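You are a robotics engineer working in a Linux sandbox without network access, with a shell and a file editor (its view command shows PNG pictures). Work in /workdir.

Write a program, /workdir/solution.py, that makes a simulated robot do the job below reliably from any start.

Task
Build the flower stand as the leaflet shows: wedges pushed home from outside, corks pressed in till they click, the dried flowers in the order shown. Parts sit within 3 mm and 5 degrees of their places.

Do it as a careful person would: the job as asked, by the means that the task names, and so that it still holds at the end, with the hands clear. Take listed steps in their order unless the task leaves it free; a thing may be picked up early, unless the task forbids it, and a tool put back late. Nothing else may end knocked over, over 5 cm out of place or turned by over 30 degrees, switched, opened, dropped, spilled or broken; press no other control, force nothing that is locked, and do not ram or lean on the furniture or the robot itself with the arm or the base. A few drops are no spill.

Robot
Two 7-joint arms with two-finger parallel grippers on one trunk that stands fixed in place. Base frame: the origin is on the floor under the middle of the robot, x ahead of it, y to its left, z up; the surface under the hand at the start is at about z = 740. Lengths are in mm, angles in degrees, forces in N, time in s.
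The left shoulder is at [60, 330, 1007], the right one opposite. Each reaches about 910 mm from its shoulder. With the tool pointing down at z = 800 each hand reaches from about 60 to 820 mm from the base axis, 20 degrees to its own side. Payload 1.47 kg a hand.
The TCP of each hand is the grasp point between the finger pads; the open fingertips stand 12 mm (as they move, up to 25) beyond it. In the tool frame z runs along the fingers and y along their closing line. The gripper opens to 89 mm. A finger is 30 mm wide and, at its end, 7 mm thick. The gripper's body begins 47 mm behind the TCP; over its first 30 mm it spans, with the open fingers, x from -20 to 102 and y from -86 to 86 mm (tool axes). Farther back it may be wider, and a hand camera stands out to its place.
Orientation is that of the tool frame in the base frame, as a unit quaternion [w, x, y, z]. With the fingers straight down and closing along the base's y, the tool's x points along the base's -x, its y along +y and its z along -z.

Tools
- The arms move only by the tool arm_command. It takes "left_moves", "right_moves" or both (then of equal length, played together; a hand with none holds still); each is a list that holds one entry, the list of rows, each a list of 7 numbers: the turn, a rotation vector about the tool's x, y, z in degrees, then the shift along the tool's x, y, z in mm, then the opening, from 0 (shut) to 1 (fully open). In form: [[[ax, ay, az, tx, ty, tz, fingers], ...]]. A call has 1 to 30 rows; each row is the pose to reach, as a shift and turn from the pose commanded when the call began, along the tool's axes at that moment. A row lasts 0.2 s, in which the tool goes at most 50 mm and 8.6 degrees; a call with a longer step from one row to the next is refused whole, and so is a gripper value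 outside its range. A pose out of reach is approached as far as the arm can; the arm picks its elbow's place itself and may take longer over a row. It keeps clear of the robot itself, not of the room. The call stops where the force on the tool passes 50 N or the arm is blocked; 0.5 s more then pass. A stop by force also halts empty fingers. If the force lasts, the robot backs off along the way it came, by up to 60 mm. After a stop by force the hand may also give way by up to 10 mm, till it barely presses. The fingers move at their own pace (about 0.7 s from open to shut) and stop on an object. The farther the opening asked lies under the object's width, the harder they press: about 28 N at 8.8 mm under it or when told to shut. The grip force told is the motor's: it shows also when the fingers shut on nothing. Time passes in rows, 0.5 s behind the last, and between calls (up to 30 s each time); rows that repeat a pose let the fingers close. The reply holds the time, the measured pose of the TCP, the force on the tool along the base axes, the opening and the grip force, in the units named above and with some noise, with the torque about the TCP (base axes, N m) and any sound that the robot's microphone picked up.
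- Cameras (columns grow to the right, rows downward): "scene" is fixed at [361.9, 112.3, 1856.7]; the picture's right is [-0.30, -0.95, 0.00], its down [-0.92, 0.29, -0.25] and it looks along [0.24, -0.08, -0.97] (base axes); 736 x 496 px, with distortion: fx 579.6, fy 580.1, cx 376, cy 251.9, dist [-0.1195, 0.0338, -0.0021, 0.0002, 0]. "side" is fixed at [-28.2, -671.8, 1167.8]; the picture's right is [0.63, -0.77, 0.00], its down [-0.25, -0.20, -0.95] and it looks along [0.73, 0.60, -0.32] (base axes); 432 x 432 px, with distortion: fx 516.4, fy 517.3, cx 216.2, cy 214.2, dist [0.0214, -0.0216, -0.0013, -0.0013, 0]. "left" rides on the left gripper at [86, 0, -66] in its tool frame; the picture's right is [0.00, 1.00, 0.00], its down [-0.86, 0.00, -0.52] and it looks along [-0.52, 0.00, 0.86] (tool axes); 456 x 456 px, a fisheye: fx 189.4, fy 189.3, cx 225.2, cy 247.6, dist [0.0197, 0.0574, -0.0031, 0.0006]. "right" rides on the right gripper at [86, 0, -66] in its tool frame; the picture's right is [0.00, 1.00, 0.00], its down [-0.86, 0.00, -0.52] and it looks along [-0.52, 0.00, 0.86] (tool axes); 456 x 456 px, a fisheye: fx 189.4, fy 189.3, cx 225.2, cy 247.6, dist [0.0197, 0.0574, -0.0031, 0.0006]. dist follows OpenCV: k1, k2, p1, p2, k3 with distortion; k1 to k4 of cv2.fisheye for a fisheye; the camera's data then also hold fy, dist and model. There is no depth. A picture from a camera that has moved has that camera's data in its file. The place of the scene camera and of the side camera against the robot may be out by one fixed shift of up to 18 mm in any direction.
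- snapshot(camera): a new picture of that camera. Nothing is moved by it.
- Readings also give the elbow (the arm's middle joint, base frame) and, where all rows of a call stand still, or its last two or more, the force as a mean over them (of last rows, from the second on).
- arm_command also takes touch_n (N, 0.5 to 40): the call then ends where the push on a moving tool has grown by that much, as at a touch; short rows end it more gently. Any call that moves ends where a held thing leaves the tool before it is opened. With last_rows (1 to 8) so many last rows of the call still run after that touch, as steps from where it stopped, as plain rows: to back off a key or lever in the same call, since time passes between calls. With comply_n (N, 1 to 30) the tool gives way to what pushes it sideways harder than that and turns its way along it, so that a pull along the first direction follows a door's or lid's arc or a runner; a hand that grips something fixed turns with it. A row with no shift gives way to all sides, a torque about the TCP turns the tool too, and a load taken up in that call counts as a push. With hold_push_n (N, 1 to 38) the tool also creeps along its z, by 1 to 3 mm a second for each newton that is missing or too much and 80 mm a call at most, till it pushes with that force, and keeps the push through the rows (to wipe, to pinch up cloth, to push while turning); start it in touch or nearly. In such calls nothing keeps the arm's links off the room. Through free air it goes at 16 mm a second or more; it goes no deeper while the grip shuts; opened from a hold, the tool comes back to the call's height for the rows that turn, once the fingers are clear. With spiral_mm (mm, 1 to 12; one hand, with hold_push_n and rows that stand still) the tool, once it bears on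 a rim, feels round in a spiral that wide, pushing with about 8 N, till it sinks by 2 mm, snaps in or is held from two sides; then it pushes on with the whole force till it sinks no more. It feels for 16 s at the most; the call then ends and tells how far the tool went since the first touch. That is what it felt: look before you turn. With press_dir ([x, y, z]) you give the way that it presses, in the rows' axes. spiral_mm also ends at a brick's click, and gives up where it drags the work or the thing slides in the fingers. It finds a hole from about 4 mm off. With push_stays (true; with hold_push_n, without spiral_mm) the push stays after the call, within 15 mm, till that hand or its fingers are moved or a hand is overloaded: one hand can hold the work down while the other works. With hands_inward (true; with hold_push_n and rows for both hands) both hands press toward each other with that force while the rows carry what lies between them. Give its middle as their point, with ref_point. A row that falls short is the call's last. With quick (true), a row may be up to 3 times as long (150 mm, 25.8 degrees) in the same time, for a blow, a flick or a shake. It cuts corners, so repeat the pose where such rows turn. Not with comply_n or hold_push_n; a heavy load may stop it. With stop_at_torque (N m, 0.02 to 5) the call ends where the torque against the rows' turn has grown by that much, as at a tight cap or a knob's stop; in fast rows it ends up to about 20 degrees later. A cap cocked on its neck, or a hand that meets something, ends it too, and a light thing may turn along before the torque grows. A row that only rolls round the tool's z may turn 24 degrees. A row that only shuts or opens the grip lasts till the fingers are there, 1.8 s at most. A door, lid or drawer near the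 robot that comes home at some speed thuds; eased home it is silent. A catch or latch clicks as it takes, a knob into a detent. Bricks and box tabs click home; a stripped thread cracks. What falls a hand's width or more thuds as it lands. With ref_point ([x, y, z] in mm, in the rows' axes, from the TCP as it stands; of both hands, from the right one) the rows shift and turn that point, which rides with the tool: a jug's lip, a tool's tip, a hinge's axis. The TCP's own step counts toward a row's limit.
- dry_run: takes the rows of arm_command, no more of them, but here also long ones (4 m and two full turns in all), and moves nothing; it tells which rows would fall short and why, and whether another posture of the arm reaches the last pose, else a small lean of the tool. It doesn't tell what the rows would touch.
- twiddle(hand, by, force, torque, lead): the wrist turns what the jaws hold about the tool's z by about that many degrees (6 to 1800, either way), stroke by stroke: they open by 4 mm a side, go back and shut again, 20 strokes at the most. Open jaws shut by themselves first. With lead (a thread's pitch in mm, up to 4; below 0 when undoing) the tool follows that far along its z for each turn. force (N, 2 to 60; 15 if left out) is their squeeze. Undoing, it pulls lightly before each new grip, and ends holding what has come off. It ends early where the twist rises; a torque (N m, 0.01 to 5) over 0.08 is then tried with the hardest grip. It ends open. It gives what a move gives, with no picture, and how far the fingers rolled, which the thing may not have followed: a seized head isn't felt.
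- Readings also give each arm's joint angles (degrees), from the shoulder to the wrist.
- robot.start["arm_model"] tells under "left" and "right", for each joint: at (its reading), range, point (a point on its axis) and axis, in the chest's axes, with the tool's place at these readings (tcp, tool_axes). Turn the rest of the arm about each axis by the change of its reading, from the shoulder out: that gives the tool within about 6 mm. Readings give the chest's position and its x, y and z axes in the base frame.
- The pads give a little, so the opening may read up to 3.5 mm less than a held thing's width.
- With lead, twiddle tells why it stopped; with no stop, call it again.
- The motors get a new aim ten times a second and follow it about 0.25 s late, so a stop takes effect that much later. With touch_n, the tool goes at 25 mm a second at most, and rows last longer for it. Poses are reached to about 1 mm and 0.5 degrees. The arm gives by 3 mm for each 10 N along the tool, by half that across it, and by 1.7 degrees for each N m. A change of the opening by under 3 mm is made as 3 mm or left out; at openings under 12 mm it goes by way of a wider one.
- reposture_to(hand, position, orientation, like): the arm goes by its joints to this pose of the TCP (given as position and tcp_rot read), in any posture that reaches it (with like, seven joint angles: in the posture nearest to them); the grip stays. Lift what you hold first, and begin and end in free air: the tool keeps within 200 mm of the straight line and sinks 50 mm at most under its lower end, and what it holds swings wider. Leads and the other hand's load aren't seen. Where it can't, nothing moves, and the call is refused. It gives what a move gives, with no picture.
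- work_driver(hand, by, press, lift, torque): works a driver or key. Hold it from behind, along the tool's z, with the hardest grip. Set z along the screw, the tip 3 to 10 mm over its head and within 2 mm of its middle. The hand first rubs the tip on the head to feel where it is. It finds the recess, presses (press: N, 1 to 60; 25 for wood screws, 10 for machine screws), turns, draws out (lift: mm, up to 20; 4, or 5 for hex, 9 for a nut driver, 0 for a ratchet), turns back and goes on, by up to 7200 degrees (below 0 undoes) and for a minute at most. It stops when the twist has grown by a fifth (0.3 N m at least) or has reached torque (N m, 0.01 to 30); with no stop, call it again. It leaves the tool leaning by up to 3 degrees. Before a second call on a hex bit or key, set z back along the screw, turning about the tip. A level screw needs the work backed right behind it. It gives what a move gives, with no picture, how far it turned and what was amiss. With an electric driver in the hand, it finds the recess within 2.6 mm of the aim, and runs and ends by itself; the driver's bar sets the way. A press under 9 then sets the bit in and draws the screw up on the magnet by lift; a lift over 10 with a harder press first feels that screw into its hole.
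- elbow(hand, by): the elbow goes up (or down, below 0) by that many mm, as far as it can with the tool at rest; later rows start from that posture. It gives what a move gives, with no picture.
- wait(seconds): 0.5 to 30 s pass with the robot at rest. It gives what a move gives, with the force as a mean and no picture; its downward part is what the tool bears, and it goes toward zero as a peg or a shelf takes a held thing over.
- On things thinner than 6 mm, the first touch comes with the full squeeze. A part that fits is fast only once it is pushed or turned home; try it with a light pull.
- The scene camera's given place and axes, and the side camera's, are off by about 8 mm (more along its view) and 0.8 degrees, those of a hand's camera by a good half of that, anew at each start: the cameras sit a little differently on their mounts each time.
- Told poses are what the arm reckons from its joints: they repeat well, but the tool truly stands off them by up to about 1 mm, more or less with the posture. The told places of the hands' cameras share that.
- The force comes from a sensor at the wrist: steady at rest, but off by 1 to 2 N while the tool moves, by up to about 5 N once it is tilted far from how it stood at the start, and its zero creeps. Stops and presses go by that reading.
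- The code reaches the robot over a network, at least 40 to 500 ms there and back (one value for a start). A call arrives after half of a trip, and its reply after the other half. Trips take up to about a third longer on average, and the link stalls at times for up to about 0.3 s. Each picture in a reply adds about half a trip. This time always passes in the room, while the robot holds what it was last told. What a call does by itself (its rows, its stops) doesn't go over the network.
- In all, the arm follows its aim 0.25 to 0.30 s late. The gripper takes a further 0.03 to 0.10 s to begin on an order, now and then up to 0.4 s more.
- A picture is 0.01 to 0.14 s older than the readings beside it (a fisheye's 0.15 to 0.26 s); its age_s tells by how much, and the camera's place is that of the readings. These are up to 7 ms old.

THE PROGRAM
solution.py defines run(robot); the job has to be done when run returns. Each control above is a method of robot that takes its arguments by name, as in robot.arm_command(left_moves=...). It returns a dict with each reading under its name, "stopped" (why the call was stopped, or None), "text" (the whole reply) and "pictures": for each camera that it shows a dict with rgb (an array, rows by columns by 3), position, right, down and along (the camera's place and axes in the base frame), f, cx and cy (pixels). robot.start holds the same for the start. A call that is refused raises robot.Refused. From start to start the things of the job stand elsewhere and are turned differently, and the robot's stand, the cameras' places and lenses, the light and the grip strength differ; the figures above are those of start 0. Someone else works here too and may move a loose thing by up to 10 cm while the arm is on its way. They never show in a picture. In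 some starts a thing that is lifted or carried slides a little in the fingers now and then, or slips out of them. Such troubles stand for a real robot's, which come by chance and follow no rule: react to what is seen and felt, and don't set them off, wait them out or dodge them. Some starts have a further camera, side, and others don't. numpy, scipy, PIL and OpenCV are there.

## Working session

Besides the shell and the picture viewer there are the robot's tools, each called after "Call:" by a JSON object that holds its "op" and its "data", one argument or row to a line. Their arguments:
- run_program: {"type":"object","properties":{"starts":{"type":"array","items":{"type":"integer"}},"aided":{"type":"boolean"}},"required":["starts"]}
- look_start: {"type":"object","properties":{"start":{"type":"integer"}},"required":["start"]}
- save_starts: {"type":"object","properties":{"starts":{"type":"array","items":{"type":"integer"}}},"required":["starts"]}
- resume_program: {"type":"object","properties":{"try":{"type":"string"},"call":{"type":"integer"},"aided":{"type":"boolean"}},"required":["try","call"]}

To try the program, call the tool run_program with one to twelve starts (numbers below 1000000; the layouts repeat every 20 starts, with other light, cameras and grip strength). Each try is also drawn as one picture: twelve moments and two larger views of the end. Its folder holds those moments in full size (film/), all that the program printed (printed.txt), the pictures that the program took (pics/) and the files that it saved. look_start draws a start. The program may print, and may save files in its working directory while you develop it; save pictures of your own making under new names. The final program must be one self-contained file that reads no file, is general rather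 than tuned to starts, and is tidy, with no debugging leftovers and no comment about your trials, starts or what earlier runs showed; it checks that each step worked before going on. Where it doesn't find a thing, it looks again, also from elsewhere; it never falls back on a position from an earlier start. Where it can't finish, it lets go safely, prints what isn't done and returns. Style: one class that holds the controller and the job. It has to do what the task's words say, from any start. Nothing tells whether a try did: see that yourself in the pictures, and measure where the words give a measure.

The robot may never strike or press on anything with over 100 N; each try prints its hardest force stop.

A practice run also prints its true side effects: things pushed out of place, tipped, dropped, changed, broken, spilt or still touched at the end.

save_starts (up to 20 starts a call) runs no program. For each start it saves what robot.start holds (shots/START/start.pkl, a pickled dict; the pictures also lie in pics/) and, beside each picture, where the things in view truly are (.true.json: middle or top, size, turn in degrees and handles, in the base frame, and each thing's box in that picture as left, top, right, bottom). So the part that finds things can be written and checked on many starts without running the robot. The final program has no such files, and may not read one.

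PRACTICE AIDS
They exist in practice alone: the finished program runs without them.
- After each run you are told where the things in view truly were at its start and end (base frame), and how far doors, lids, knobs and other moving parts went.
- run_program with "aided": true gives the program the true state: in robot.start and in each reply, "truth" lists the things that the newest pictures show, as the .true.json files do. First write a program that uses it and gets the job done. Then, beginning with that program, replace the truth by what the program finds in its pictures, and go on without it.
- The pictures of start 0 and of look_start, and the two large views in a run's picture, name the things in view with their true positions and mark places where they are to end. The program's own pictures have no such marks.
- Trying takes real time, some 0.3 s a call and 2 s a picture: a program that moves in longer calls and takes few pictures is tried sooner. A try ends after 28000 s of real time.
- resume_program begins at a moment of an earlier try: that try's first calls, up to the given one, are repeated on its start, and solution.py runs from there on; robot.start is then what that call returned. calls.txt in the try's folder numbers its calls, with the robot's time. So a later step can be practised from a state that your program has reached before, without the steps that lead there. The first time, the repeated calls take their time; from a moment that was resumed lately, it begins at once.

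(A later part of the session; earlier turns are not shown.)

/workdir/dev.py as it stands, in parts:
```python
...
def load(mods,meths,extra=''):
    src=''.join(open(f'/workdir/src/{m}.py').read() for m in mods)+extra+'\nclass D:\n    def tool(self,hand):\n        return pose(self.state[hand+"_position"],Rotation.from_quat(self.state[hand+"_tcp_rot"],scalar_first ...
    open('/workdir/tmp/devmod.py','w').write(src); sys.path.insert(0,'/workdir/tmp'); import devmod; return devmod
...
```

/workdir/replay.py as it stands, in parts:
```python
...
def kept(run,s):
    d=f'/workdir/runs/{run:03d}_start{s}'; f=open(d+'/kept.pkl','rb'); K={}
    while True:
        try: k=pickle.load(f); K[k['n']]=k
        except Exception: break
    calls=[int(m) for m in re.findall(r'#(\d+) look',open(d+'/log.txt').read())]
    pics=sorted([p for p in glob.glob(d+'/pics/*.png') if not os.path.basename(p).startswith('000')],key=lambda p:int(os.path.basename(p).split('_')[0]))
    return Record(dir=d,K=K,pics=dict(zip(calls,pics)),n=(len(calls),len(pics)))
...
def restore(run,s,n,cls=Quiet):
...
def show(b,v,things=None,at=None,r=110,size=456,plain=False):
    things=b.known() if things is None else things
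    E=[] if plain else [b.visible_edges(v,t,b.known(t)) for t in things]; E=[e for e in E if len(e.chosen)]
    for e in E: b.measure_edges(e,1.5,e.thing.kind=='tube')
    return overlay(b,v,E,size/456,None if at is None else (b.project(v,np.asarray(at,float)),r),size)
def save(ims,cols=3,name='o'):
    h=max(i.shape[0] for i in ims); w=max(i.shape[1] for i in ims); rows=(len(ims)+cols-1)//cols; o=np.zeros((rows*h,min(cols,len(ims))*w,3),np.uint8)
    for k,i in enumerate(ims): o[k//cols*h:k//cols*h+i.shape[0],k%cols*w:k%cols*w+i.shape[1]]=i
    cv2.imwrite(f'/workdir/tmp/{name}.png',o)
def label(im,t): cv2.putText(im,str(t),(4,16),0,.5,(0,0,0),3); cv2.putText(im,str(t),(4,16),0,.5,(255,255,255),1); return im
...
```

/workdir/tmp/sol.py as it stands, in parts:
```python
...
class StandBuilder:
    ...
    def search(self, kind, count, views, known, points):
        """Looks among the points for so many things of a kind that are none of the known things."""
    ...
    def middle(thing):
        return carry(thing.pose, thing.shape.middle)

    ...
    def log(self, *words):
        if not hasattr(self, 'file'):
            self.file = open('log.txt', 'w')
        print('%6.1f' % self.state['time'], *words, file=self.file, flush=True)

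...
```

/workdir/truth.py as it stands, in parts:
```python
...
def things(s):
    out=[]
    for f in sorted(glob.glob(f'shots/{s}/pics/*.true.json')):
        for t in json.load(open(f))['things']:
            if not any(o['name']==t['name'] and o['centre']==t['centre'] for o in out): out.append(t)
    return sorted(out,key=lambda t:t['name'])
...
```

View /workdir/tmp/o.png

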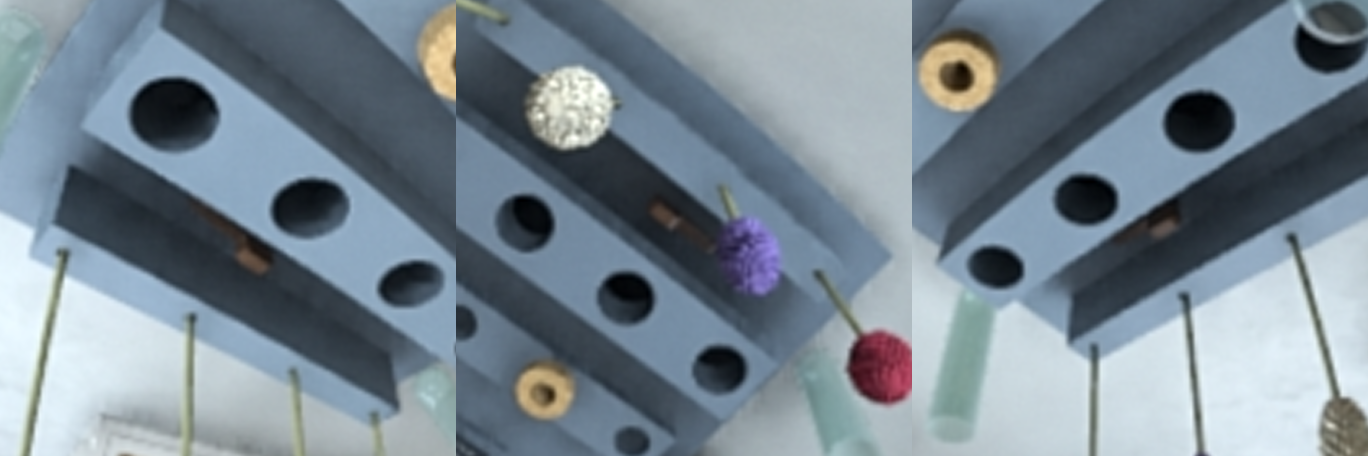

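```bash
cd /workdir && echo 35; W=200 ./lg.py 9 35 270 332 | cut -c1-200 | tail -32; echo 21; W=200 ./lg.py 9 21 420 470 | cut -c1-200 | head -30; W=200 ./lg.py 9 21 590 625 | cut -c1-200 | head -24
```

```text
35
311 #127 r r7 [425.6 -5.2 827.] l1 w 45.9
 SETBACK the fingers missed the wedge
315 #128 r r12 [422.2 11.3 824.3] l0 w 88.8
#129Lr 321 #130 r r23 [419.8 12. 844.7] l13 w 88.8
326 #131 r r23 [428.8 9.4 824.9] l25 w 88.8
#132Lr 332 #133 r r22 [417.4 -11.8 825.] l25 w 88.8
#134Lr  k21 Traceback (most recent call last):
  File "solution.py", line 2090, in run
    builder.build()
    ~~~~~~~~~~~~~^^
  File "solution.py", line 1993, in build
    done = self.next_step()
  File "solution.py", line 2087, in limited
    return step()
  File "solution.py", line 1958, in next_step
    self.inspect(lost[0].last)
    ~~~~~~~~~~~~^^^^^^^^^^^^^^
  File "solution.py", line 1321, in inspect
    self.find_lost(views, place, 140, [thing.kind for thing in lost
    ~~~~~~~~~~~~~~^^^^^^^^^^^^^^^^^^^^^^^^^^^^^^^^^^^^^^^^^^^^^^^^^
                                       if thing.last is not None and norm((thing.last - place)[:2]) < 140])
                                       ^^^^^^^^^^^^^^^^^^^^^^^^^^^^^^^^^^^^^^^^^^^^^^^^^^^^^^^^^^^^^^^^^^^^
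  File "solution.py", line 1230, in find_lost
    found = self.search(kind, len(lost), views, self.known(), self.search_points(kind, around, reach))
  File "solution.py", line 1175, in search
    thing = self.best_fit(kind, seeds[near], chosen, [*known, *found])
  File "solution.py", line 1154, in best_fit
    and norm(seeds - thing.last).min() < model.span]
             ~~~~~~^~~~~~~~~~~~
TypeError: unsupported operand type(s) for -: 'float' and 'NoneType'

 END cpu 30
21
425 #179 r r1 [588.4 -37.8 869.2] l0 w 30.0
427 #180 r r7 [589.1 -38. 929.1] l0 w 58.0
 pinched 30.0
#181Lr  k33 sight 0.64 0.64 moved 0.4 plin 0.58/116 pale 0.77/213 dark 0.44/50 post 0.48/64 post 0.42/36 wedg 0.58/68
 sight plinth (530.1 58.7 751.6) y-68 t0L ERR[-0.9 0.7 0.6 y0 t0] | wedge (587.5 -33.8 840.6) y-68 t1 ERR[-0.5 0.2 0.6 y0 t1]
 check wedg 0.58/0.33
 way out wedge 2461 [6.3] []
 PLAN wedge right seat None cost 25.8 grasp 68 loose [594. -177. 758.] park [752. -445. 740.]
436 #182 r r24 [599.4 -189.3 849.8] l6 w 23.9
#183Lr  k34 confirm wedge edges 0.59 fill 0.75 moved 1.0
 confirm wedge (595.0 -176.6 758.0) y-75 t0L ERR[1.0 1.4 0.0 y-0 t0]
440 #184 r r13 t3 [595. -187.4 789.8] l6 w 23.9
441 #185 r r1 [596.1 -187. 793.2] l6 F [0.5, -0.1, 5.2] w 0.0
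444 #186 r r7 [600.9 -188. 850.4] l6 w 23.9
 SETBACK the fingers missed the wedge
447 #187 r r9 [601.4 -188.2 1050.4] l6 w 88.8
449 #188 r repost [586.9 -163.3 1063.6] l25 w 88.8
452 #189 r r10 [588. -162.3 839.1] l25 w 88.8
#190Lr 457 #191 r r24 [583. -163.4 884.5] l12 w 88.8
463 #192 r r24 [585.4 -159.6 837.8] l0 w 88.8
#193Lr 467 #194 r r14 [588.6 -169.6 883.7] l14 w 88.8
595 #242 r r16 [519.1 -470.4 904.1] l25 w 31.9
599 #243 r r16 [549. -509.8 797.8] l60 w 31.9
#244Lr  k45 confirm tube edges 0.27 fill 0.60 moved 1.2
 confirm tube (555.3 -409.6 752.5) y-93 t90L ERR[0.3 -0.6 0.5 y0 t0]
601 #245 r r13 t3 [551.4 -492.3 788.6] l60 w 31.9 TOUCH6
602 #246 r r8 t4 [551.2 -492. 788.1] l60 w 31.9 TOUCH2
605 #247 r r7 [548.9 -544.8 818.2] l60 w 31.9
 SETBACK the fingers missed the tube
609 #248 r r19 [571.1 -421.5 912.6] l0 w 88.8
#249Lr 615 #250 r r24 [604.7 -410.1 906.3] l25 w 88.8
#251Lr 618 #252 r r7 [588.8 -408.6 1055.8] l25 w 88.8
620 #253 r repost [546.6 -458.5 1056.4] l25 w 88.8
623 #254 r r7 [546.4 -458.4 905.2] l25 w 88.8
#255Lr  k46 search tube 137 130 [555.7 -409. 752.5] fill 0.91 edges 0.65 True
 inspect tube (555.7 -409.0 752.5) y177 t90L ERR[0.7 0.0 0.5 y0 t-0]
 PLAN tube right seat 3 cost 8.0 grasp 16 [556. -409. 752.]
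```

```bash
cd /workdir && echo 35; W=200 ./lg.py 9 35 215 312 | cut -c1-200 | tail -42; W=200 ./lg.py 9 21 590 605 j T| cut -c1-200 | head -24
```

```text
35
269 #113 r r7 [437.8 -26.4 827.5] l6 w 15.5
273 #114 r r12 [416.2 6.9 823.6] l0 w 88.8
#115Lr 276 #116 r r8 [416.3 7. 998.9] l0 w 88.8
280 #117 r repost [429. 9.9 999.9] l25 w 88.8
282 #118 r r8 [428.1 9.9 824.5] l25 w 88.8
#119Lr 288 #120 r r22 [416. -12. 824.2] l25 w 88.8
#121Lr  k19 gone wedge -0.24520600077668908
 search wedge 71 67 [431.8 -6.2 744.8] fill 0.86 edges 0.68 False
 inspect wedge (431.8 -6.2 744.8) y87 t89 ERR[-0.2 0.8 1.8 y0 t-1] | wedge LOST
 PLAN wedge right seat None cost 23.2 grasp 34 [432. -6. 745.] park [434. 57. 740.]
297 #122 r r24 [439.4 -18.6 874.3] l14 w 46.2
303 #123 r r24 [425.3 -6.2 827.2] l1 w 46.2
#124Lr  k20 confirm wedge edges 0.69 fill 0.78 moved 0.6
 confirm wedge (431.7 -6.6 744.2) y87 t89 ERR[-0.3 0.4 1.2 y0 t-1]
307 #125 r r14 t3 [424.8 -5.5 766.9] l1 w 46.2
308 #126 r r1 [425. -5.4 767.2] l1 w 0.0
311 #127 r r7 [425.6 -5.2 827.] l1 w 45.9
 SETBACK the fingers missed the wedge
  File "solution.py", line 2090, in run
    builder.build()
    ~~~~~~~~~~~~~^^
  File "solution.py", line 1993, in build
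    done = self.next_step()
  File "solution.py", line 2087, in limited
    return step()
  File "solution.py", line 1958, in next_step
    self.inspect(lost[0].last)
    ~~~~~~~~~~~~^^^^^^^^^^^^^^
  File "solution.py", line 1321, in inspect
    self.find_lost(views, place, 140, [thing.kind for thing in lost
    ~~~~~~~~~~~~~~^^^^^^^^^^^^^^^^^^^^^^^^^^^^^^^^^^^^^^^^^^^^^^^^^
                                       if thing.last is not None and norm((thing.last - place)[:2]) < 140])
                                       ^^^^^^^^^^^^^^^^^^^^^^^^^^^^^^^^^^^^^^^^^^^^^^^^^^^^^^^^^^^^^^^^^^^^
  File "solution.py", line 1230, in find_lost
    found = self.search(kind, len(lost), views, self.known(), self.search_points(kind, around, reach))
  File "solution.py", line 1175, in search
    thing = self.best_fit(kind, seeds[near], chosen, [*known, *found])
  File "solution.py", line 1154, in best_fit
    and norm(seeds - thing.last).min() < model.span]
             ~~~~~~^~~~~~~~~~~~
TypeError: unsupported operand type(s) for -: 'float' and 'NoneType'

595 #242 r r16 [519.1 -470.4 904.1] l25 J [-12 20 -16 101 22 80 -132] T [0.03, -0.01, -0.01] w 31.9
599 #243 r r16 [549. -509.8 797.8] l60 J [-32 51 -11 82 51 96 -147] T [0.06, -0.04, -0.05] w 31.9
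#244Lr  k45 confirm tube edges 0.27 fill 0.60 moved 1.2
 confirm tube (555.3 -409.6 752.5) y-93 t90L ERR[0.3 -0.6 0.5 y0 t0]
601 #245 r r13 t3 [551.4 -492.3 788.6] l60 J [-31 51 -10 84 51 94 -148] T [-0.01, -0.02, -0.02] w 31.9 TOUCH6
602 #246 r r8 t4 [551.2 -492. 788.1] l60 J [-31 51 -10 84 51 94 -148] T [-0.04, -0.02, -0.02] w 31.9 TOUCH2
605 #247 r r7 [548.9 -544.8 818.2] l60 J [-36 55 -10 72 49 102 -144] T [0.02, -0.03, -0.03] w 31.9
 SETBACK the fingers missed the tube
```

```bash
cd /workdir && cat > tmp/v3.py <<'E'
from replay import *
ims=[]
for s,n in ((21,34),(21,45),(35,20)):
    b,views,k=restore(9,s,n)
    t=b.things[k['more']['thing']]
    ims.append(label(show(b,views[0],plain=True),(s,n)))
for s,n in ((21,34),(21,45),(35,20)):
    b,views,k=restore(9,s,n)
    t=b.things[k['more']['thing']]
    ims.append(label(show(b,views[0],at=b.middle(t),r=70),(s,n)))
save(ims,3)
E
./py tmp/v3.py
```

```text
(no output)
```

View /workdir/tmp/o.png

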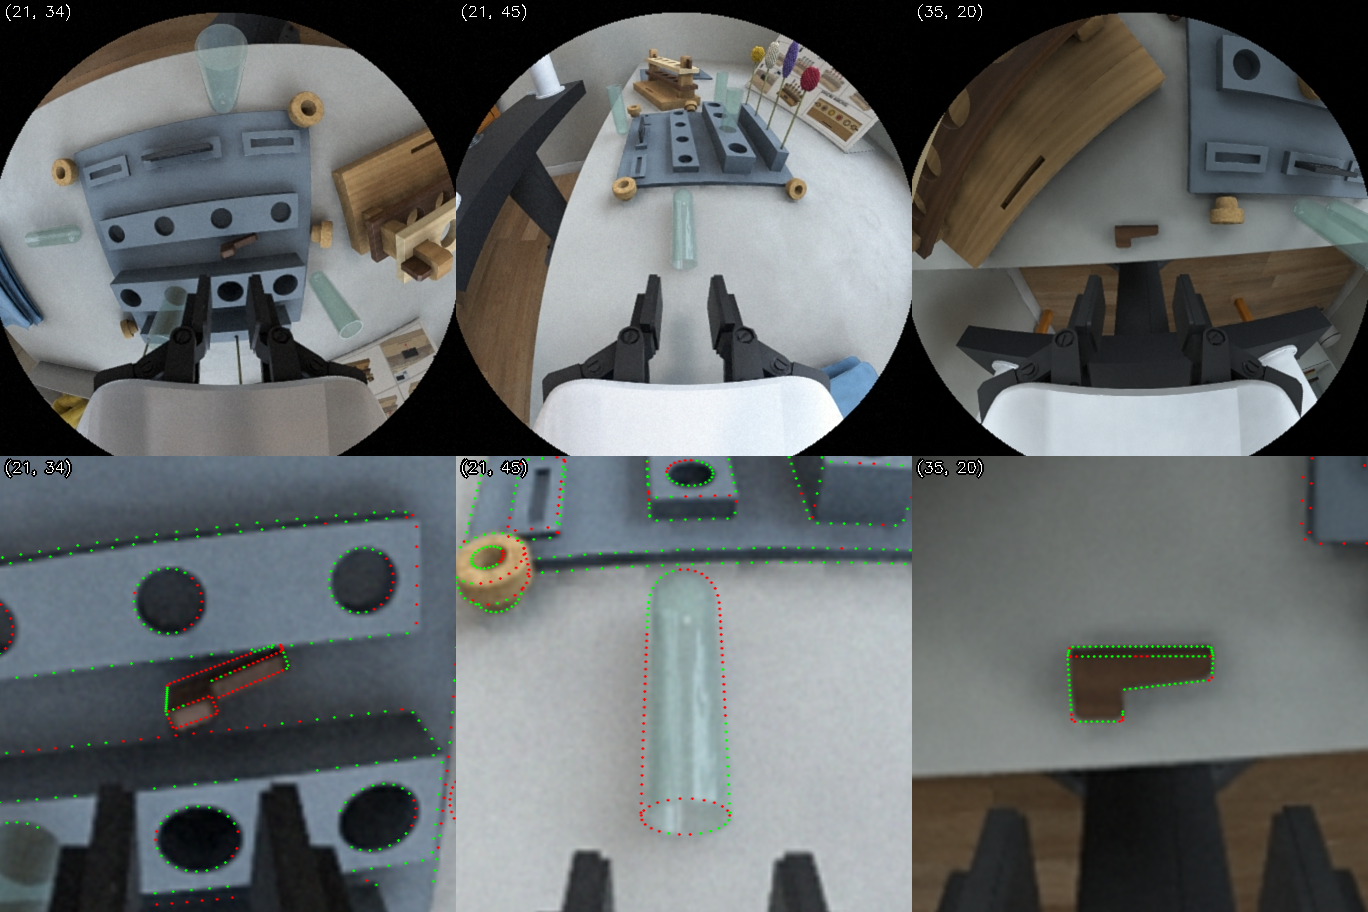

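```bash
cd /workdir && cat > tmp/tr.py <<'E'
"""tr.py run start name k0 k1: truth of things with that name over kept moments"""
from replay import *
run,s,name,k0,k1=int(sys.argv[1]),int(sys.argv[2]),sys.argv[3],int(sys.argv[4]),int(sys.argv[5])
for n,k in kept(run,s).K.items():
    if k0<=n<=k1:
        T={}
        for v in k['views']:
            for t in v['truth']:
                if name in t['name']: T[tuple(t['centre'])]='%s y%d t%d'%(t['centre'],t['yaw'],t['tilt'])
        print(n,k['tag'],'%.0f'%k['state']['time'],' | '.join(T.values()))
E
./py tmp/tr.py 9 35 wedge 16 21; ./py tmp/tr.py 9 21 wedge 33 36;  ./py tmp/tr.py 9 21 shirt 44 46; ./py tmp/tr.py 9 21 "tray" 33 36; grep -h "the fingers missed\|PLAN wedge.*grasp 3[0-9] " runs/00[89]_*/log.txt | wc -l; for f in runs/00[89]_*/log.txt; do grep -A14 "PLAN wedge.*grasp \(3[0-9]\|4[0-9]\|5[0-9]\|6[0-7]\) " $f | grep "PLAN\|rows1 .* w " | awk -v f=$f '{ if ($2=="PLAN") {g=$10} else print f, g, $0}' | cut -c6-24,40-90,150-230 | head -3; done
```

```text
16 inspect 217 [614.0, -30.0, 743.0] y26 t90 | [460.0, -282.0, 743.0] y90 t90
17 inspect 238 [614.0, -30.0, 743.0] y26 t90 | [460.0, -282.0, 743.0] y90 t90
18 confirm 253 [614.0, -30.0, 743.0] y26 t90 | [460.0, -282.0, 743.0] y90 t90
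19 inspect 288 [614.0, -30.0, 743.0] y26 t90 | [432.0, -7.0, 743.0] y87 t90
20 confirm 303 [614.0, -30.0, 743.0] y26 t90 | [432.0, -7.0, 743.0] y87 t90
21 inspect 332 [614.0, -30.0, 743.0] y26 t90 | [458.0, 52.0, 743.0] y88 t90
33 sight 427 [594.0, -178.0, 758.0] y-75 t0 | [588.0, -34.0, 840.0] y-68 t0
34 confirm 436 [594.0, -178.0, 758.0] y-75 t0 | [588.0, -34.0, 840.0] y-68 t0
35 inspect 470 [599.0, -175.0, 758.0] y-93 t0 | [588.0, -34.0, 840.0] y-68 t0
36 confirm 486 [599.0, -175.0, 758.0] y-93 t0 | [588.0, -34.0, 840.0] y-68 t0
44 inspect 586 
45 confirm 599 
46 inspect 623 
33 sight 427 
34 confirm 436 
35 inspect 470 
36 confirm 486 
13
008_start25/log.txt93 r rows1 [ 735.6 -229.2  974.1] lean 25 J [ 15  4
008_start25/log.txt98 r rows1 [ 589.7 -365.2  767.2] lean 0 J [ -4  28
008_start28/log.txt146 l rows1 [411.2 -19.  765.6] lean 0 J [ 35  24  
008_start28/log.txt148 l rows1 [410.7 -18.5 835.6] lean 0 J [ 34  15  
008_start32/log.txt186 r rows1 [434.1  14.6 765.4] lean 0 J [ 54  26 -
008_start32/log.txt253 l rows1 [461.4 -34.3 822.8] lean 0 J [   9   29
008_start32/log.txt257 l rows1 [430.3 -37.5 765.5] lean 0 J [ 44  27  
008_start39/log.txt178 l rows1 [697.4 163.4 765.2] lean 0 J [  12   51
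009_start23/log.txt168 l rows1 [758.  291.5 766.9] lean 0 J [ 4 62 -2 .0  
009_start29/log.txt103 r rows1 [ 447.7 -393.4  765.1] lean 0 J [  8  10.0] w 38.1  
009_start35/log.txt126 r rows1 [425.   -5.4 767.2] lean 1 J [ 45  23  ] w 0.0  
009_start36/log.txt119 l rows1 [ 468.  -183.7  775.6] lean 17 J [ 32  .01] w 20.0  
009_start36/log.txt136 l rows1 [448.  438.  765.1] lean 0 J [-10  11  0] w 38.0  
```

```bash
cd /workdir && W=190 ./lg.py 9 34 590 700 | cut -c1-190 | grep -v "sight 0\.\|^ *k[0-9]* slid" | head -90
```

```text
590 #236 r r3 [587. 26.5 895.2] l15 w 27.6
592 #237 r r3 t5 [587.6 26.7 884.6] l15 w 27.6 TOUCH3
 lowered cork left 4.3 [-0. 0. 0.]
594 #238 r r7 [578.1 39.3 942.6] l15 w 38.0
 sight plinth (532.4 69.3 751.4) y-53 t0L ERR[0.4 -0.7 0.4 y0 t0] | wedge (481.8 165.3 840.7) y127 t0L ERR[0.8 -0.7 0.7 y0 t0]
 check cork 0.47/0.86
598 #240 r r5 [583.3 32.3 930.7] l12 w 0.0
 sight plinth (531.8 68.9 751.1) y-53 t0L ERR[-0.2 -1.1 0.1 y0 t0] | wedge (481.1 164.8 840.4) y127 t0L ERR[0.1 -1.2 0.4 y0 t0]
 check cork 0.47/0.84
602 #242 r r9 t3 [588.1 25.1 893.2] l12 w 0.0 TOUCH9
604 #243 r r4 hold_push_n=16 [587.8 27.1 891.7] l12 F [-1.3, 0.5, 13.7] w 0.0
605 #244 r r4 hold_push_n=27 [588. 29.5 890.8] l12 F [-2.1, 1.2, 25.2] w 0.0 snap
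608 #245 r r7 [585.3 24.5 913.3] l12 w 0.0
 pressed 27 True
 PLAN cork right seat 1 cost 1.1 grasp 2 [453. -233. 750.]
613 #246 r r13 [453.8 -234.9 835.8] l0 w 38.0
#247Lr  k57 confirm cork edges 0.23 fill 0.63 moved 0.5
 confirm cork (452.5 -233.4 750.5) y-11 t0L
617 #248 r r13 t3 [453.5 -233. 775.9] l0 w 38.0
618 #249 r r1 [453.4 -233.1 776.1] l0 w 29.7
620 #250 r r5 [453.3 -233.2 821.3] l0 w 29.7
625 #251 r r19 [533.9 97. 898.5] l0 w 29.7
#252Lr  k58 slid 0.16 0.22 [0.3 -0.4 -1.2] [0. -2.6 0.]
 sight plinth (531.6 69.2 751.7) y-53 t0L ERR[-0.4 -0.8 0.7 y0 t0] | cork (533.6 97.5 872.8) y-53 t0L
628 #253 r r3 [533. 97.4 892.3] l0 w 29.7
629 #254 r r3 t5 [534.1 97. 887.4] l0 F [-0.2, -0.3, 1.5] w 29.7 TOUCH3
631 #255 r r2 t7 [533.8 97.4 887.7] l0 w 29.7 TOUCH2
 lowered cork left 9.9 [-0. 0. 0.]
632 #256 r r1 [533.1 96.7 899.2] l0 w 29.7
#257Lr  k59 slid 0.19 0.24 [0.4 -0.4 0.8] [0. 2.2 -0.]
 sight plinth (531.5 68.3 751.3) y-53 t0L ERR[-0.5 -1.7 0.3 y0 t0] | cork (532.6 97.2 873.6) y-53 t0L
635 #258 r r3 [534.2 96.7 892.6] l0 w 29.7
636 #259 r r4 t5 [534.2 96.7 887.7] l0 w 29.7 TOUCH4
638 #260 r r3 t7 [534.4 97. 887.7] l0 w 29.7 TOUCH3
 lowered cork left 10.4 [-0. 0. 0.]
639 #261 r r1 [534.2 96.8 899.2] l1 w 29.7
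#262Lr  k60 slid 0.19 0.23 [0.3 -0.2 -0.9] [0. -1.8 -0.]
 sight plinth (532.3 68.7 751.6) y-53 t0L ERR[0.3 -1.3 0.6 y0 t0] | cork (533.7 97.2 873.5) y-53 t1L
642 #263 r r3 [533.2 97.4 892.6] l0 w 29.7
643 #264 r r3 t5 [533.3 97.4 887.9] l0 w 29.7 TOUCH3
645 #265 r r3 t7 [534.2 99.1 887.6] l0 F [-0.7, -0.3, 1.5] w 29.7 TOUCH3
 lowered cork left 10.0 [-0.9 1.2 0.]
647 #266 r r1 [533.1 98.2 898.7] l1 w 29.7
#267Lr  k61 slid 0.19 0.23 [0.7 -0.6 -0.2] [0. -1.5 -0.]
 sight plinth (532.1 68.9 751.6) y-53 t0L ERR[0.1 -1.1 0.6 y0 t0] | cork (532.5 98.9 873.0) y-53 t1L
649 #268 r r3 [535.7 95.2 892.8] l0 w 29.7
651 #269 r r4 t5 [535.8 96.5 887.7] l0 w 29.7 TOUCH4
653 #270 r r3 t7 [535. 96. 887.5] l0 F [-0.5, -0.1, 1.6] w 29.7 TOUCH3
 lowered cork left 9.8 [0.9 -1.2 -0.]
654 #271 r r1 [534.8 95.5 899.3] l0 w 29.7
#272Lr  k62 slid 0.16 0.21 [1.1 -1.1 0.2] [0. -3.8 0.]
 sight plinth (532.0 68.7 751.5) y-53 t0L ERR[-0.0 -1.3 0.5 y0 t0] | cork (534.2 96.1 873.7) y-53 t0L
657 #273 r r3 [532.8 99.3 892.9] l0 w 29.7
658 #274 r r4 t5 [533. 99.4 887.9] l0 w 29.7 TOUCH4
660 #275 r r3 t7 [533.3 99.6 887.9] l0 w 29.7 TOUCH3
 lowered cork left 10.4 [-1.8 2.4 0.]
661 #276 r r1 [532. 99. 899.2] l0 w 29.7
#277Lr  k63 slid 0.17 0.22 [0.8 -0.8 0.4] [0. -1.4 -0.]
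 sight plinth (532.0 69.4 751.7) y-53 t0L ERR[-0.0 -0.6 0.7 y0 t0] | cork (531.6 99.6 873.5) y-53 t0L
664 #278 r r3 [536.2 95.1 892.2] l0 w 29.7
666 #279 r r3 t5 [535.3 95.4 889.9] l0 w 29.7 TOUCH3
667 #280 r r3 t7 [536.1 95.6 887.6] l0 w 29.7 TOUCH3
 lowered cork left 9.8 [1.8 -2.4 -0.]
669 #281 r r1 [535.4 94.6 898.8] l0 w 29.7
 SETBACK the cork does not go in
 PLAN cork right seat None cost 15.4 grasp 24 [535. 95. 873.] park [710. -409. 750.]
680 #282 r r14 [709.8 -269.6 975.7] l0 w 29.7
685 #283 r r14 [710.4 -410.7 801.5] l0 w 29.7
687 #284 r r7 t3 [710.6 -410.2 776.8] l0 w 29.7 TOUCH7
690 #285 r r7 [710.6 -410.1 837.1] l0 w 38.0
696 #286 r r23 [705.4 -409.5 808.8] l25 w 88.3
#287Lr 699 #288 r r11 [705.8 -410. 1058.9] l25 w 88.3
```

```bash
cd /workdir && cat > tmp/v3.py <<'E'
from replay import *
ims=[]
for plain in (True,False):
  for s,n in ((34,57),(34,58),(34,64)):
    b,views,k=restore(9,s,n)
    at=b.middle(b.things[k['more']['thing']]) if 'thing' in k['more'] else b.middle(b.load.thing) if b.load else k['more']['place']
    ims.append(label(show(b,views[0],at=at,r=60,plain=plain),(s,n,k['tag'])))
save(ims,3)
E
./py tmp/v3.py; W=300 ./lg.py 9 34 0 760 q | grep "search cork\|inspect cork\|PLAN cork" | cut -c1-150
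```

```text
 search cork 1298 237 [733.6 -87.7 750.5] fill 0.97 edges 0.68 True
 search cork 1061 206 [493.8 -86.7 750.5] fill 0.97 edges 0.69 True
 search cork 855 199 [453. -233.5 750.5] fill 0.88 edges 0.30 True
 search cork 656 138 [521.3 -292.2 758.5] fill 0.92 edges 0.67 True
 search cork 518 36 [679.4 180.2 760.5] fill 0.45 edges 0.14 True
 search cork 482 136 [850.8 209. 760.5] fill 0.77 edges 0.19 True
 search cork 346 183 [849.5 168.9 773.] fill 0.92 edges 0.20 False
 search cork 163 61 [857.8 152.9 760.5] fill 0.81 edges 0.18 True
 PLAN cork right seat 2 cost 0.8 grasp 4 [494. -87. 751.]
 PLAN cork right seat 3 cost 1.1 grasp 4 [521. -292. 759.]
 PLAN cork right seat 1 cost 1.1 grasp 2 [453. -233. 750.]
 PLAN cork right seat None cost 15.4 grasp 24 [535. 95. 873.] park [710. -409. 750.]
711 k64 search cork 375 197 [709.8 -415.6 752.6] fill 0.95 edges 0.54 True
 inspect cork (709.8 -415.6 752.6) y99 t62L
 PLAN cork right seat 0 cost 5.8 grasp 17 [710. -416. 753.]
```

View /workdir/tmp/o.png

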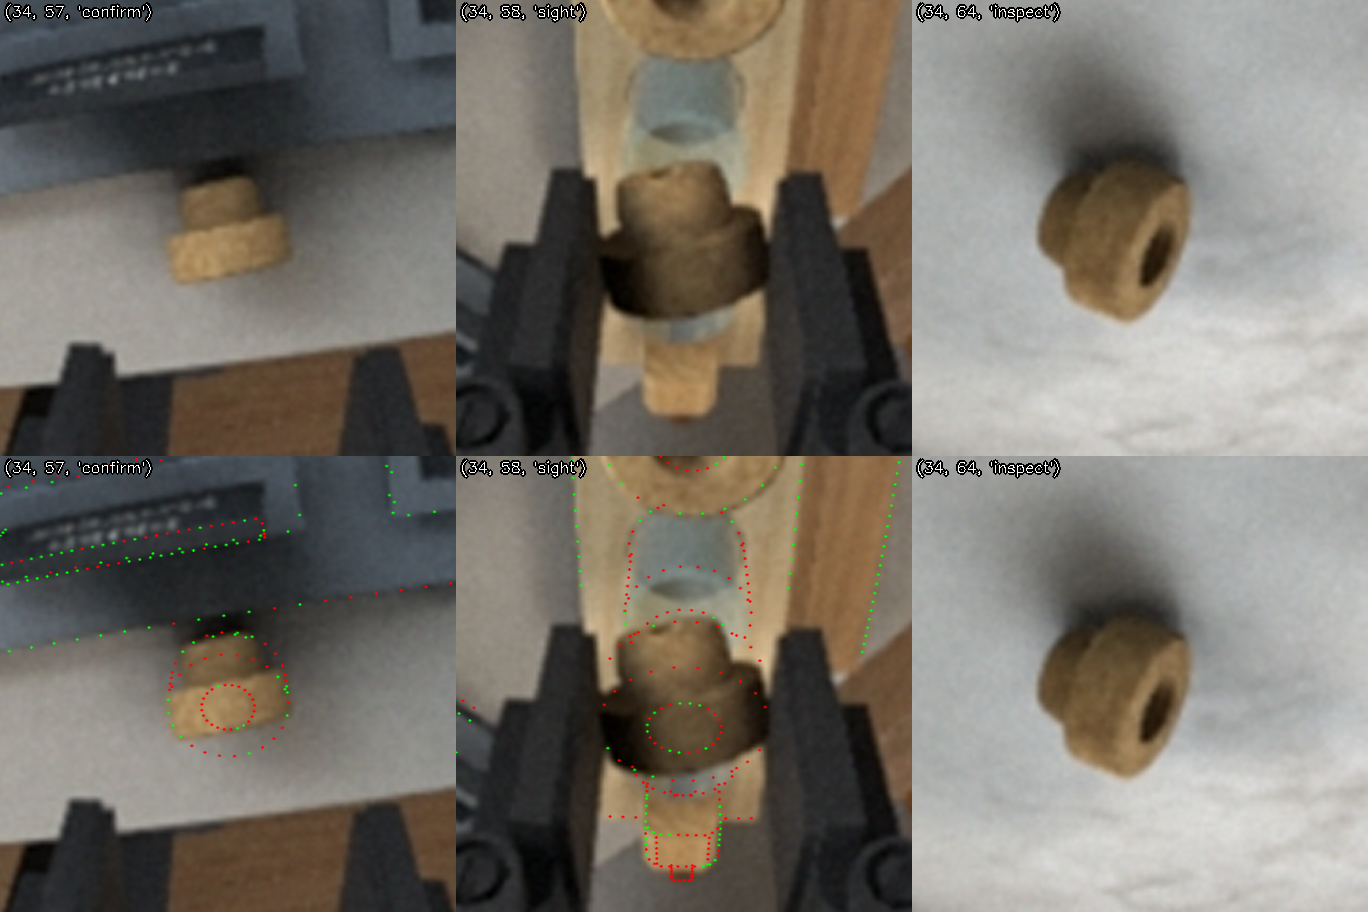

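```bash
cd /workdir && cat > tmp/cs.py <<'E'
import re,glob,collections,numpy as np
D=collections.defaultdict(list); S=collections.defaultdict(list)
for f in sorted(glob.glob('runs/00[89]_*/log.txt')):
    for l in open(f):
        m=re.search(r'confirm ([a-z ]+) edges ([\d.-]+) fill ([\d.-]+) moved ([\d.]+)',l)
        if m: D[m[1]].append((float(m[2]),float(m[3]),float(m[4]),f[5:16]+' '+l.split()[0]))
        m=re.search(r'search ([a-z ]+) \d+ \d+ \[.*\] fill ([\d.-]+) edges ([\d.-]+)',l)
        if m: S[m[1]].append(float(m[3]))
for k,v in D.items():
    v.sort(); print(k,len(v),'median %.2f'%np.median([x[0] for x in v]),' '.join('%.2f/%.2f'%x[:2] for x in v[:16]))
for k,v in S.items(): print(k,np.histogram(v,np.arange(0,1,.1))[0])
E
./py tmp/cs.py; W=190 ./lg.py 9 29 1325 1420 | cut -c1-190 | grep -v "sight 0\.\|^ *k[0-9]* slid\|^#.*slid" | head -70
```

```text
post 51 median 0.67 0.45/0.84 0.50/0.60 0.53/0.85 0.53/0.87 0.55/0.83 0.59/0.67 0.60/0.81 0.60/0.90 0.62/0.67 0.63/0.60 0.63/0.70 0.63/0.85 0.64/0.71 0.64/0.73 0.65/0.70 0.65/0.72
dark rail 22 median 0.79 0.75/0.46 0.76/0.42 0.76/0.45 0.76/0.48 0.77/0.50 0.78/0.44 0.78/0.46 0.78/0.47 0.78/0.48 0.78/0.50 0.78/0.53 0.79/0.45 0.79/0.49 0.79/0.51 0.79/0.55 0.79/0.55
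pale rail 22 median 0.87 0.83/0.52 0.84/0.47 0.84/0.49 0.85/0.43 0.86/0.46 0.86/0.47 0.87/0.23 0.87/0.41 0.87/0.47 0.87/0.48 0.87/0.49 0.87/0.49 0.87/0.53 0.87/0.54 0.87/0.55 0.87/0.56
wedge 73 median 0.63 0.47/0.58 0.47/0.60 0.49/0.26 0.49/0.69 0.50/0.41 0.54/0.10 0.54/0.69 0.55/0.61 0.55/0.64 0.55/0.69 0.56/0.51 0.56/0.58 0.56/0.75 0.57/0.54 0.57/0.63 0.57/0.65
tube 66 median 0.38 0.12/-0.19 0.25/0.22 0.26/0.50 0.27/0.60 0.28/0.32 0.28/0.44 0.28/0.54 0.29/0.49 0.29/0.61 0.29/0.69 0.29/0.71 0.30/-0.41 0.30/0.52 0.31/0.28 0.31/0.69 0.31/0.69
bunny tail 6 median 0.61 0.57/0.63 0.61/0.42 0.61/0.72 0.62/0.59 0.64/0.63 0.66/0.57
billy button 5 median 0.66 0.10/0.28 0.58/0.78 0.66/0.73 0.66/0.79 0.71/0.64
globe amaranth 6 median 0.59 0.53/0.81 0.53/0.82 0.58/0.83 0.61/0.75 0.63/0.78 0.70/0.79
lavender 12 median 0.65 0.54/0.82 0.59/0.82 0.61/0.81 0.63/0.81 0.64/0.73 0.64/0.76 0.66/0.80 0.67/0.81 0.68/0.72 0.68/0.79 0.69/0.77 0.70/0.73
cork 34 median 0.63 0.23/0.63 0.50/0.60 0.50/0.78 0.52/0.71 0.54/0.78 0.55/0.75 0.57/0.77 0.58/0.75 0.58/0.81 0.58/0.84 0.58/0.85 0.60/0.83 0.61/0.85 0.62/0.83 0.62/0.85 0.63/0.83
sign 5 median 0.68 0.55/0.83 0.57/0.82 0.68/0.80 0.70/0.82 0.72/0.54
plinth [ 0  0  3 11  5  6  2 18  3]
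pale rail [ 0  1 10  6  4  2 15 10  0]
parts tray [ 0  4  0  2 11 12  0  0  0]
post [ 0  5  0  4  6 35 17  1  0]
tube [ 4 43 43 22 15 30 35 24 11]
cork [26 39 13  6  8 35 45 10  0]
wedge [ 7 10  3  8 22 74 29  0  0]
bunny tail [0 0 0 0 0 2 0 0 0]
billy button [0 0 0 0 1 0 0 0 0]
globe amaranth [0 0 0 0 3 1 0 0 0]
lavender [ 0  0  0  0  1 13  1  0  0]
sign [0 0 0 0 0 1 0 0 0]
1326 #494 l r12 [439.8 -269.2 815.6] l60 w 66.3
#495Ll  k91 confirm sign edges 0.68 fill 0.80 moved 0.6
 confirm sign (499.7 -270.0 762.8) y-90 t0L ERR[-0.3 -0.0 -0.2 y0 t0]
1330 #496 l r14 t3 [492.9 -269.8 785.1] l60 w 66.3
1332 #497 l r1 [492.5 -269.9 785.3] l60 w 56.1
1334 #498 l r5 [492.5 -270.3 829.4] l60 w 56.1
1337 #499 l r12 [509.3 3.7 809.3] l60 w 56.1
 sight plinth (550.1 25.4 751.0) y-62 t0L ERR[0.1 0.4 0.0 y1 t0] | sign (515.4 6.8 786.8) y-63 t0L ERR[-0.6 0.8 -0.2 y0 t0]
1340 #501 l r3 [509.9 4.2 801.3] l60 w 56.1
1342 #502 l r3 t5 [511.1 3.6 798.8] l60 w 56.1 TOUCH3
1343 #503 l r3 t7 [510.8 3.9 798.7] l60 F [-0.2, 0.2, 1.6] w 56.1 TOUCH3
 lowered sign left 12.2 [-0. -0. 0.]
1344 #504 l r1 [510.2 5.2 808.3] l60 w 56.1
 sight plinth (550.3 25.7 750.7) y-62 t0L ERR[0.3 0.7 -0.3 y1 t0] | sign (516.8 8.7 785.8) y-63 t1L ERR[-0.2 0.7 -1.2 y0 t1]
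1347 #506 l r3 [510.3 3.8 801.] l60 w 56.1
1349 #507 l r3 t5 [510.4 3.5 798.9] l60 w 56.1 TOUCH3
1350 #508 l r3 t7 [510.4 3.4 798.9] l60 w 56.1 TOUCH3
 lowered sign left 12.6 [-0. -0. 0.]
1351 #509 l r1 [509.9 4.1 807.7] l60 w 56.1
 sight plinth (550.1 25.3 750.9) y-63 t0L ERR[0.1 0.3 -0.1 y0 t0] | sign (515.5 7.0 785.1) y-63 t1L ERR[-1.5 -0.0 -0.9 y-1 t1]
1354 #511 l r3 [510.6 4.2 802.2] l60 w 56.1
1356 #512 l r4 t5 [510.5 3.8 798.6] l61 w 56.1 TOUCH3
1357 #513 l r3 t7 [510.2 3.9 798.6] l60 w 56.1 TOUCH3
 lowered sign left 12.2 [-0.7 -0.4 0.]
1358 #514 l r1 [509.9 4.3 807.5] l60 w 56.1
 sight plinth (550.0 25.5 750.7) y-62 t0L ERR[0.0 0.5 -0.3 y1 t0] | sign (515.4 7.3 784.9) y-62 t0L ERR[-1.6 0.3 -1.1 y-0 t0]
1361 #516 l r3 [511.7 4.6 802.1] l61 w 56.1
1363 #517 l r4 t5 [512.4 5. 798.4] l61 w 56.1 TOUCH3
1364 #518 l r3 t7 [512.7 5.2 798.4] l60 w 56.1 TOUCH3
 lowered sign left 12.2 [0.7 0.4 -0.]
1366 #519 l r1 [512. 5.8 808.6] l60 w 56.1
 sight plinth (550.2 25.7 751.0) y-62 t0L ERR[0.2 0.7 0.0 y1 t0] | sign (518.3 9.1 786.1) y-62 t0L ERR[-0.7 1.1 -0.9 y-0 t0]
1369 #521 l r3 [508.4 3. 801.7] l60 w 56.1
1370 #522 l r4 t5 [508.5 3.3 798.6] l60 w 56.1 TOUCH3
1372 #523 l r3 t7 [508.5 3.2 798.6] l60 w 56.1 TOUCH3
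 lowered sign left 12.2 [-1.4 -0.7 0.]
1373 #524 l r1 [508.6 2.6 808.6] l60 w 56.1
 sight plinth (550.2 25.3 751.1) y-62 t0L ERR[-0.8 0.3 0.1 y1 t0] | sign (515.1 6.0 786.2) y-62 t0L ERR[0.1 0.0 -0.8 y-0 t0]
1376 #526 l r3 [511.9 5.8 800.9] l60 w 56.1
1377 #527 l r3 t5 [511.9 5.3 798.7] l60 w 56.1 TOUCH3
1379 #528 l r3 t7 [512.1 5.3 798.7] l60 w 56.1 TOUCH3
 lowered sign left 12.1 [1.4 0.7 -0.]
1380 #529 l r1 [512.1 5.9 808.] l60 w 56.1
 SETBACK the sign does not go in
 PLAN sign left seat None cost 23.2 grasp 22 [519. 9. 786.] park [476. -38. 740.]
1384 #530 l r12 [468.2 -39. 803.1] l60 w 56.1
1387 #531 l r7 t3 [468.9 -39.1 776.8] l60 w 56.1 TOUCH7
1389 #532 l r7 [416.4 -41. 806.] l60 w 66.0
1393 #533 l r12 [417. -40.2 1081.4] l60 w 66.0
1396 #534 l repost [259.6 479.9 1079.6] l0 w 66.0
1402 #535 r r22 [479.4 -369.5 977.6] l19 w 88.8
1407 #536 r r22 [462.5 -39.2 834.9] l25 w 88.8
#537Lr 1413 #538 r r21 [472.8 -58.1 833.9] l0 w 88.8
#539Lr 1419 #540 r r25 [464.3 -48.4 895.] l14 w 88.8
```

```bash
cd /workdir && cat > tmp/att.py <<'E'
import re,glob,collections,sys
D=collections.defaultdict(list)
for f in sorted(glob.glob('runs/%s_*/log.txt'%sys.argv[1])):
    cur=None
    for l in open(f):
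        m=re.search(r'PLAN ([a-z ]+) (left|right) seat (\w+)',l)
        if m: cur=[]; (D[m[1]].append(cur) if m[3]!='None' else None)
        m=re.search(r'lowered .* left ([\d.inf]+)|wedge out ([\d.-]+)',l)
        if m and cur is not None: cur.append(m[1] or m[2])
for k,v in D.items():
    v=[x for x in v if x]; print(k,len(v),dict(sorted(collections.Counter(map(len,v)).items())),[x for x in v if len(x)>1][:8])
E
./py tmp/att.py 009; grep -h "pressed" runs/00[89]*/log.txt | awk '{print $3,$4}' | sort | uniq -c; grep -h "pinched" runs/00[89]*/log.txt | awk '{print $3}' | sort | uniq -c; grep -h "spiral" runs/00[89]*/log.txt | cut -c1-220
```

```text
post 22 {1: 12, 2: 8, 3: 1, 5: 1} [['19.4', '18.3', '19.3', '19.4', '5.7'], ['19.0', '1.9'], ['18.8', '2.9'], ['19.0', '18.5', '5.9'], ['18.4', '1.9'], ['19.5', '2.3'], ['18.3', '1.9'], ['19.5', '2.9']]
dark rail 10 {1: 8, 2: 1, 6: 1} [['10.0', '3.9'], ['inf', 'inf', 'inf', 'inf', 'inf', '3.4']]
pale rail 10 {1: 10} []
wedge 18 {1: 15, 2: 2, 3: 1} [['17.0', '13.0'], ['19.2', '19.4', '7.4'], ['16.6', '6.4']]
tube 32 {1: 32} []
cork 33 {1: 30, 2: 2, 6: 1} [['9.9', '10.4', '10.0', '9.8', '10.4', '9.8'], ['12.8', '4.4'], ['13.1', '5.1']]
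lavender 4 {1: 4} []
billy button 4 {1: 4} []
globe amaranth 4 {1: 4} []
bunny tail 4 {1: 4} []
sign 5 {1: 1, 2: 1, 3: 1, 4: 1, 6: 1} [['12.2', '12.6', '12.2', '12.2', '12.2', '12.1'], ['12.8', '12.7', '2.4'], ['13.5', '13.8', '14.2', '4.1'], ['12.8', '2.6']]
     15 27 True
     17 38 True
      1 29.4
      1 29.5
      2 29.6
      1 29.7
      6 29.9
     21 30.0
      3 30.1
      2 34.0
      1 35.1
 128.3    #55 l rows4 hold_push_n=7 spiral_mm=3 [513.5 129.6 850.5] lean 1 J [ 26  14  -2 120   1  47  42] F [-0.1, 0.3, 0.3] w 16.0 stopped in row 4 (left hand): it sank and bears again, or is held from two sides; the c
 384.9    #148 r rows4 hold_push_n=7 spiral_mm=3 [534.1 -56.7 925.8] lean 7 J [ 39  17  -7 103  -6  60  99] F [-1.5, 2.0, 6.8] w 24.7  
 411.4    #156 r rows4 hold_push_n=7 spiral_mm=3 [533.4 -55.5 925.2] lean 7 J [ 38  17  -6 103  -6  60 100] F [0.7, 1.6, 6.0] w 24.7  
 124.3    #46 l rows4 hold_push_n=7 spiral_mm=3 [610.6  27.7 850.2] lean 15 J [ -4  42  37  87 -11  56 -79] F [1.2, -0.5, 8.0] w 20.0  
 268.6    #106 l rows4 hold_push_n=7 spiral_mm=3 [526.  113.7 857.6] lean 24 J [ 12   8  11 133  34  22 -67] F [0.7, 0.0, 6.0] w 48.0  
 104.5    #52 l rows4 hold_push_n=7 spiral_mm=3 [489.5 171.1 852.3] lean 15 J [ 10  13   5 121  14  56  50] F [-0.4, 0.5, 0.5] w 16.1 stopped in row 4 (left hand): it sank and bears again, or is held from two sides; the 
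 561.3    #228 r rows4 hold_push_n=7 spiral_mm=3 [549.7  -3.9 924.4] lean 29 J [ -2  21  30 105  22  48 -85] F [-1.2, -0.8, 9.9] w 24.9  
 585.0    #236 r rows4 hold_push_n=7 spiral_mm=3 [550.3   1.6 917.2] lean 32 J [ -3  24  32 105  24  48 -89] F [-1.5, -1.3, 8.4] w 24.4  
 141.3    #57 l rows4 hold_push_n=7 spiral_mm=3 [627.5  -1.5 864.8] lean 1 J [ 18  44  19  74 -14  64  80] F [2.8, -1.8, 5.7] w 16.0  
 157.3    #65 l rows4 hold_push_n=7 spiral_mm=3 [624.4   3.9 849.6] lean 0 J [ 18  44  18  74 -14  64  79] F [-0.3, 0.2, 0.3] w 16.0 stopped in row 4 (left hand): it sank and bears again, or is held from two sides; the c
 512.7    #208 l rows4 hold_push_n=7 spiral_mm=3 [574.3  68.1 926.2] lean 8 J [30 20  0 99 -8 58 77] F [-2.1, 0.7, 7.8] w 24.6  
 538.9    #216 l rows4 hold_push_n=7 spiral_mm=3 [574.   68.8 926. ] lean 8 J [ 30  20   0 100  -8  57  78] F [-0.3, -1.0, 6.6] w 24.6  
 184.3    #79 l rows4 hold_push_n=7 spiral_mm=3 [542.   86.  839.6] lean 24 J [  0  16  25 128  26  20 -62] F [-0.7, -0.4, 5.7] w 47.9  
 479.1    #204 r rows4 hold_push_n=7 spiral_mm=3 [559.   59.3 925.9] lean 11 J [ 30  30   6  84   8  61 -73] F [0.0, -3.2, 7.4] w 24.4  
 502.8    #212 r rows4 hold_push_n=7 spiral_mm=3 [559.8  58.4 925.4] lean 11 J [ 29  30   7  84   7  61 -71] F [-0.2, -1.9, 5.7] w 24.4  
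 277.1    #111 l rows4 hold_push_n=7 spiral_mm=3 [658.4  13.9 853.6] lean 90 J [  -8   73   28   60   61   84 -127] F [1.6, -3.5, 9.5] w 19.9  
 293.1    #119 l rows4 hold_push_n=7 spiral_mm=3 [664.7  21.3 837.1] lean 90 J [  -8   77   28   56   59   85 -126] F [0.3, -1.7, 3.0] w 19.9 stopped in row 4 (left hand): it sank and bears again, or is held from two sid
 353.1    #147 l rows4 hold_push_n=7 spiral_mm=3 [578.7 -66.7 802.9] lean 20 J [ 19  40  18  95   6  34 -57] F [-0.1, -0.3, 1.3] w 48.1 stopped in row 4 (left hand): it sank and bears again, or is held from two sides; th
 181.9    #73 l rows4 hold_push_n=7 spiral_mm=3 [595.4 -43.6 856.8] lean 0 J [ 33  42   2  75  -2  62 -33] F [1.3, -1.4, 6.4] w 48.0  
 207.2    #81 l rows4 hold_push_n=7 spiral_mm=3 [603.1 -48.3 859.1] lean 9 J [ 36  54   2  54  -6  80 -33] F [1.2, 0.6, 5.3] w 48.0  
  68.9    #34 l rows4 hold_push_n=7 spiral_mm=3 [551.6 103.  850.3] lean 0 J [ 24  21   0 109   0  49 101] F [0.1, -0.4, 0.7] w 15.9 stopped in row 4 (left hand): it sank and bears again, or is held from two sides; the c
 627.0    #256 r rows4 hold_push_n=7 spiral_mm=3 [502.1 143.  926. ] lean 25 J [ 27  25  19  99  14  39 -51] F [-0.8, -1.3, 6.6] w 24.4  
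 649.9    #262 r rows4 hold_push_n=7 spiral_mm=3 [501.6 146.3 926.9] lean 25 J [ 26  26  20  99  12  39 -51] F [1.2, -2.0, 7.6] w 24.4  
 121.3    #52 l rows4 hold_push_n=7 spiral_mm=3 [534.8  78.4 862.6] lean 31 J [  18   10    7  133  -52   11 -115] F [-1.8, 1.5, 7.3] T [0.07, -0.02, -0.01] w 19.9  
 146.1    #61 l rows4 hold_push_n=7 spiral_mm=3 [527.7  76.1 859.5] lean 38 J [ 24  10   2 132 -87  12 -78] F [2.1, -1.6, 6.0] T [-0.07, -0.24, -0.05] w 19.9  
 170.8    #70 l rows4 hold_push_n=7 spiral_mm=3 [528.4  75.8 857.2] lean 43 J [  24   11    2  131 -108   12  -59] F [1.0, 1.9, 5.4] T [0.12, -0.16, 0.03] w 19.9  
 182.9    #79 l rows4 hold_push_n=7 spiral_mm=3 [529.2  74.1 840.8] lean 44 J [  25   13    3  130 -112   15  -53] F [-0.3, 0.1, 0.1] T [-0.01, -0.02, -0.01] w 19.9 stopped in row 4 (left hand): it sank and bears again, 
 184.2    #70 l rows4 hold_push_n=7 spiral_mm=3 [548.8 178.4 858.7] lean 45 J [ 22  37  15  89 -41  91 -35] F [-2.1, 0.5, 6.0] T [0.29, 0.11, 0.01] w 20.0  
 201.2    #79 l rows4 hold_push_n=7 spiral_mm=3 [546.4 172.7 841.1] lean 49 J [ 24  41  13  87 -43  93 -34] F [0.2, -1.0, 0.3] T [0.04, -0.01, 0.0] w 20.0 stopped in row 4 (left hand): it sank and bears again, or is held
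  99.7    #43 l rows4 hold_push_n=7 spiral_mm=3 [609.8  22.3 850.3] lean 0 J [ 10  40  25  83 -18  60  19] F [-3.9, -2.2, 7.6] T [-0.13, 0.12, -0.01] w 16.0  
  78.8    #42 l rows4 hold_push_n=7 spiral_mm=3 [581.8  14.2 850.1] lean 1 J [ 28  34   3  90  -1  56 140] F [0.0, 0.1, 0.4] T [-0.04, -0.01, 0.01] w 16.0 stopped in row 4 (left hand): it sank and bears again, or is held
```

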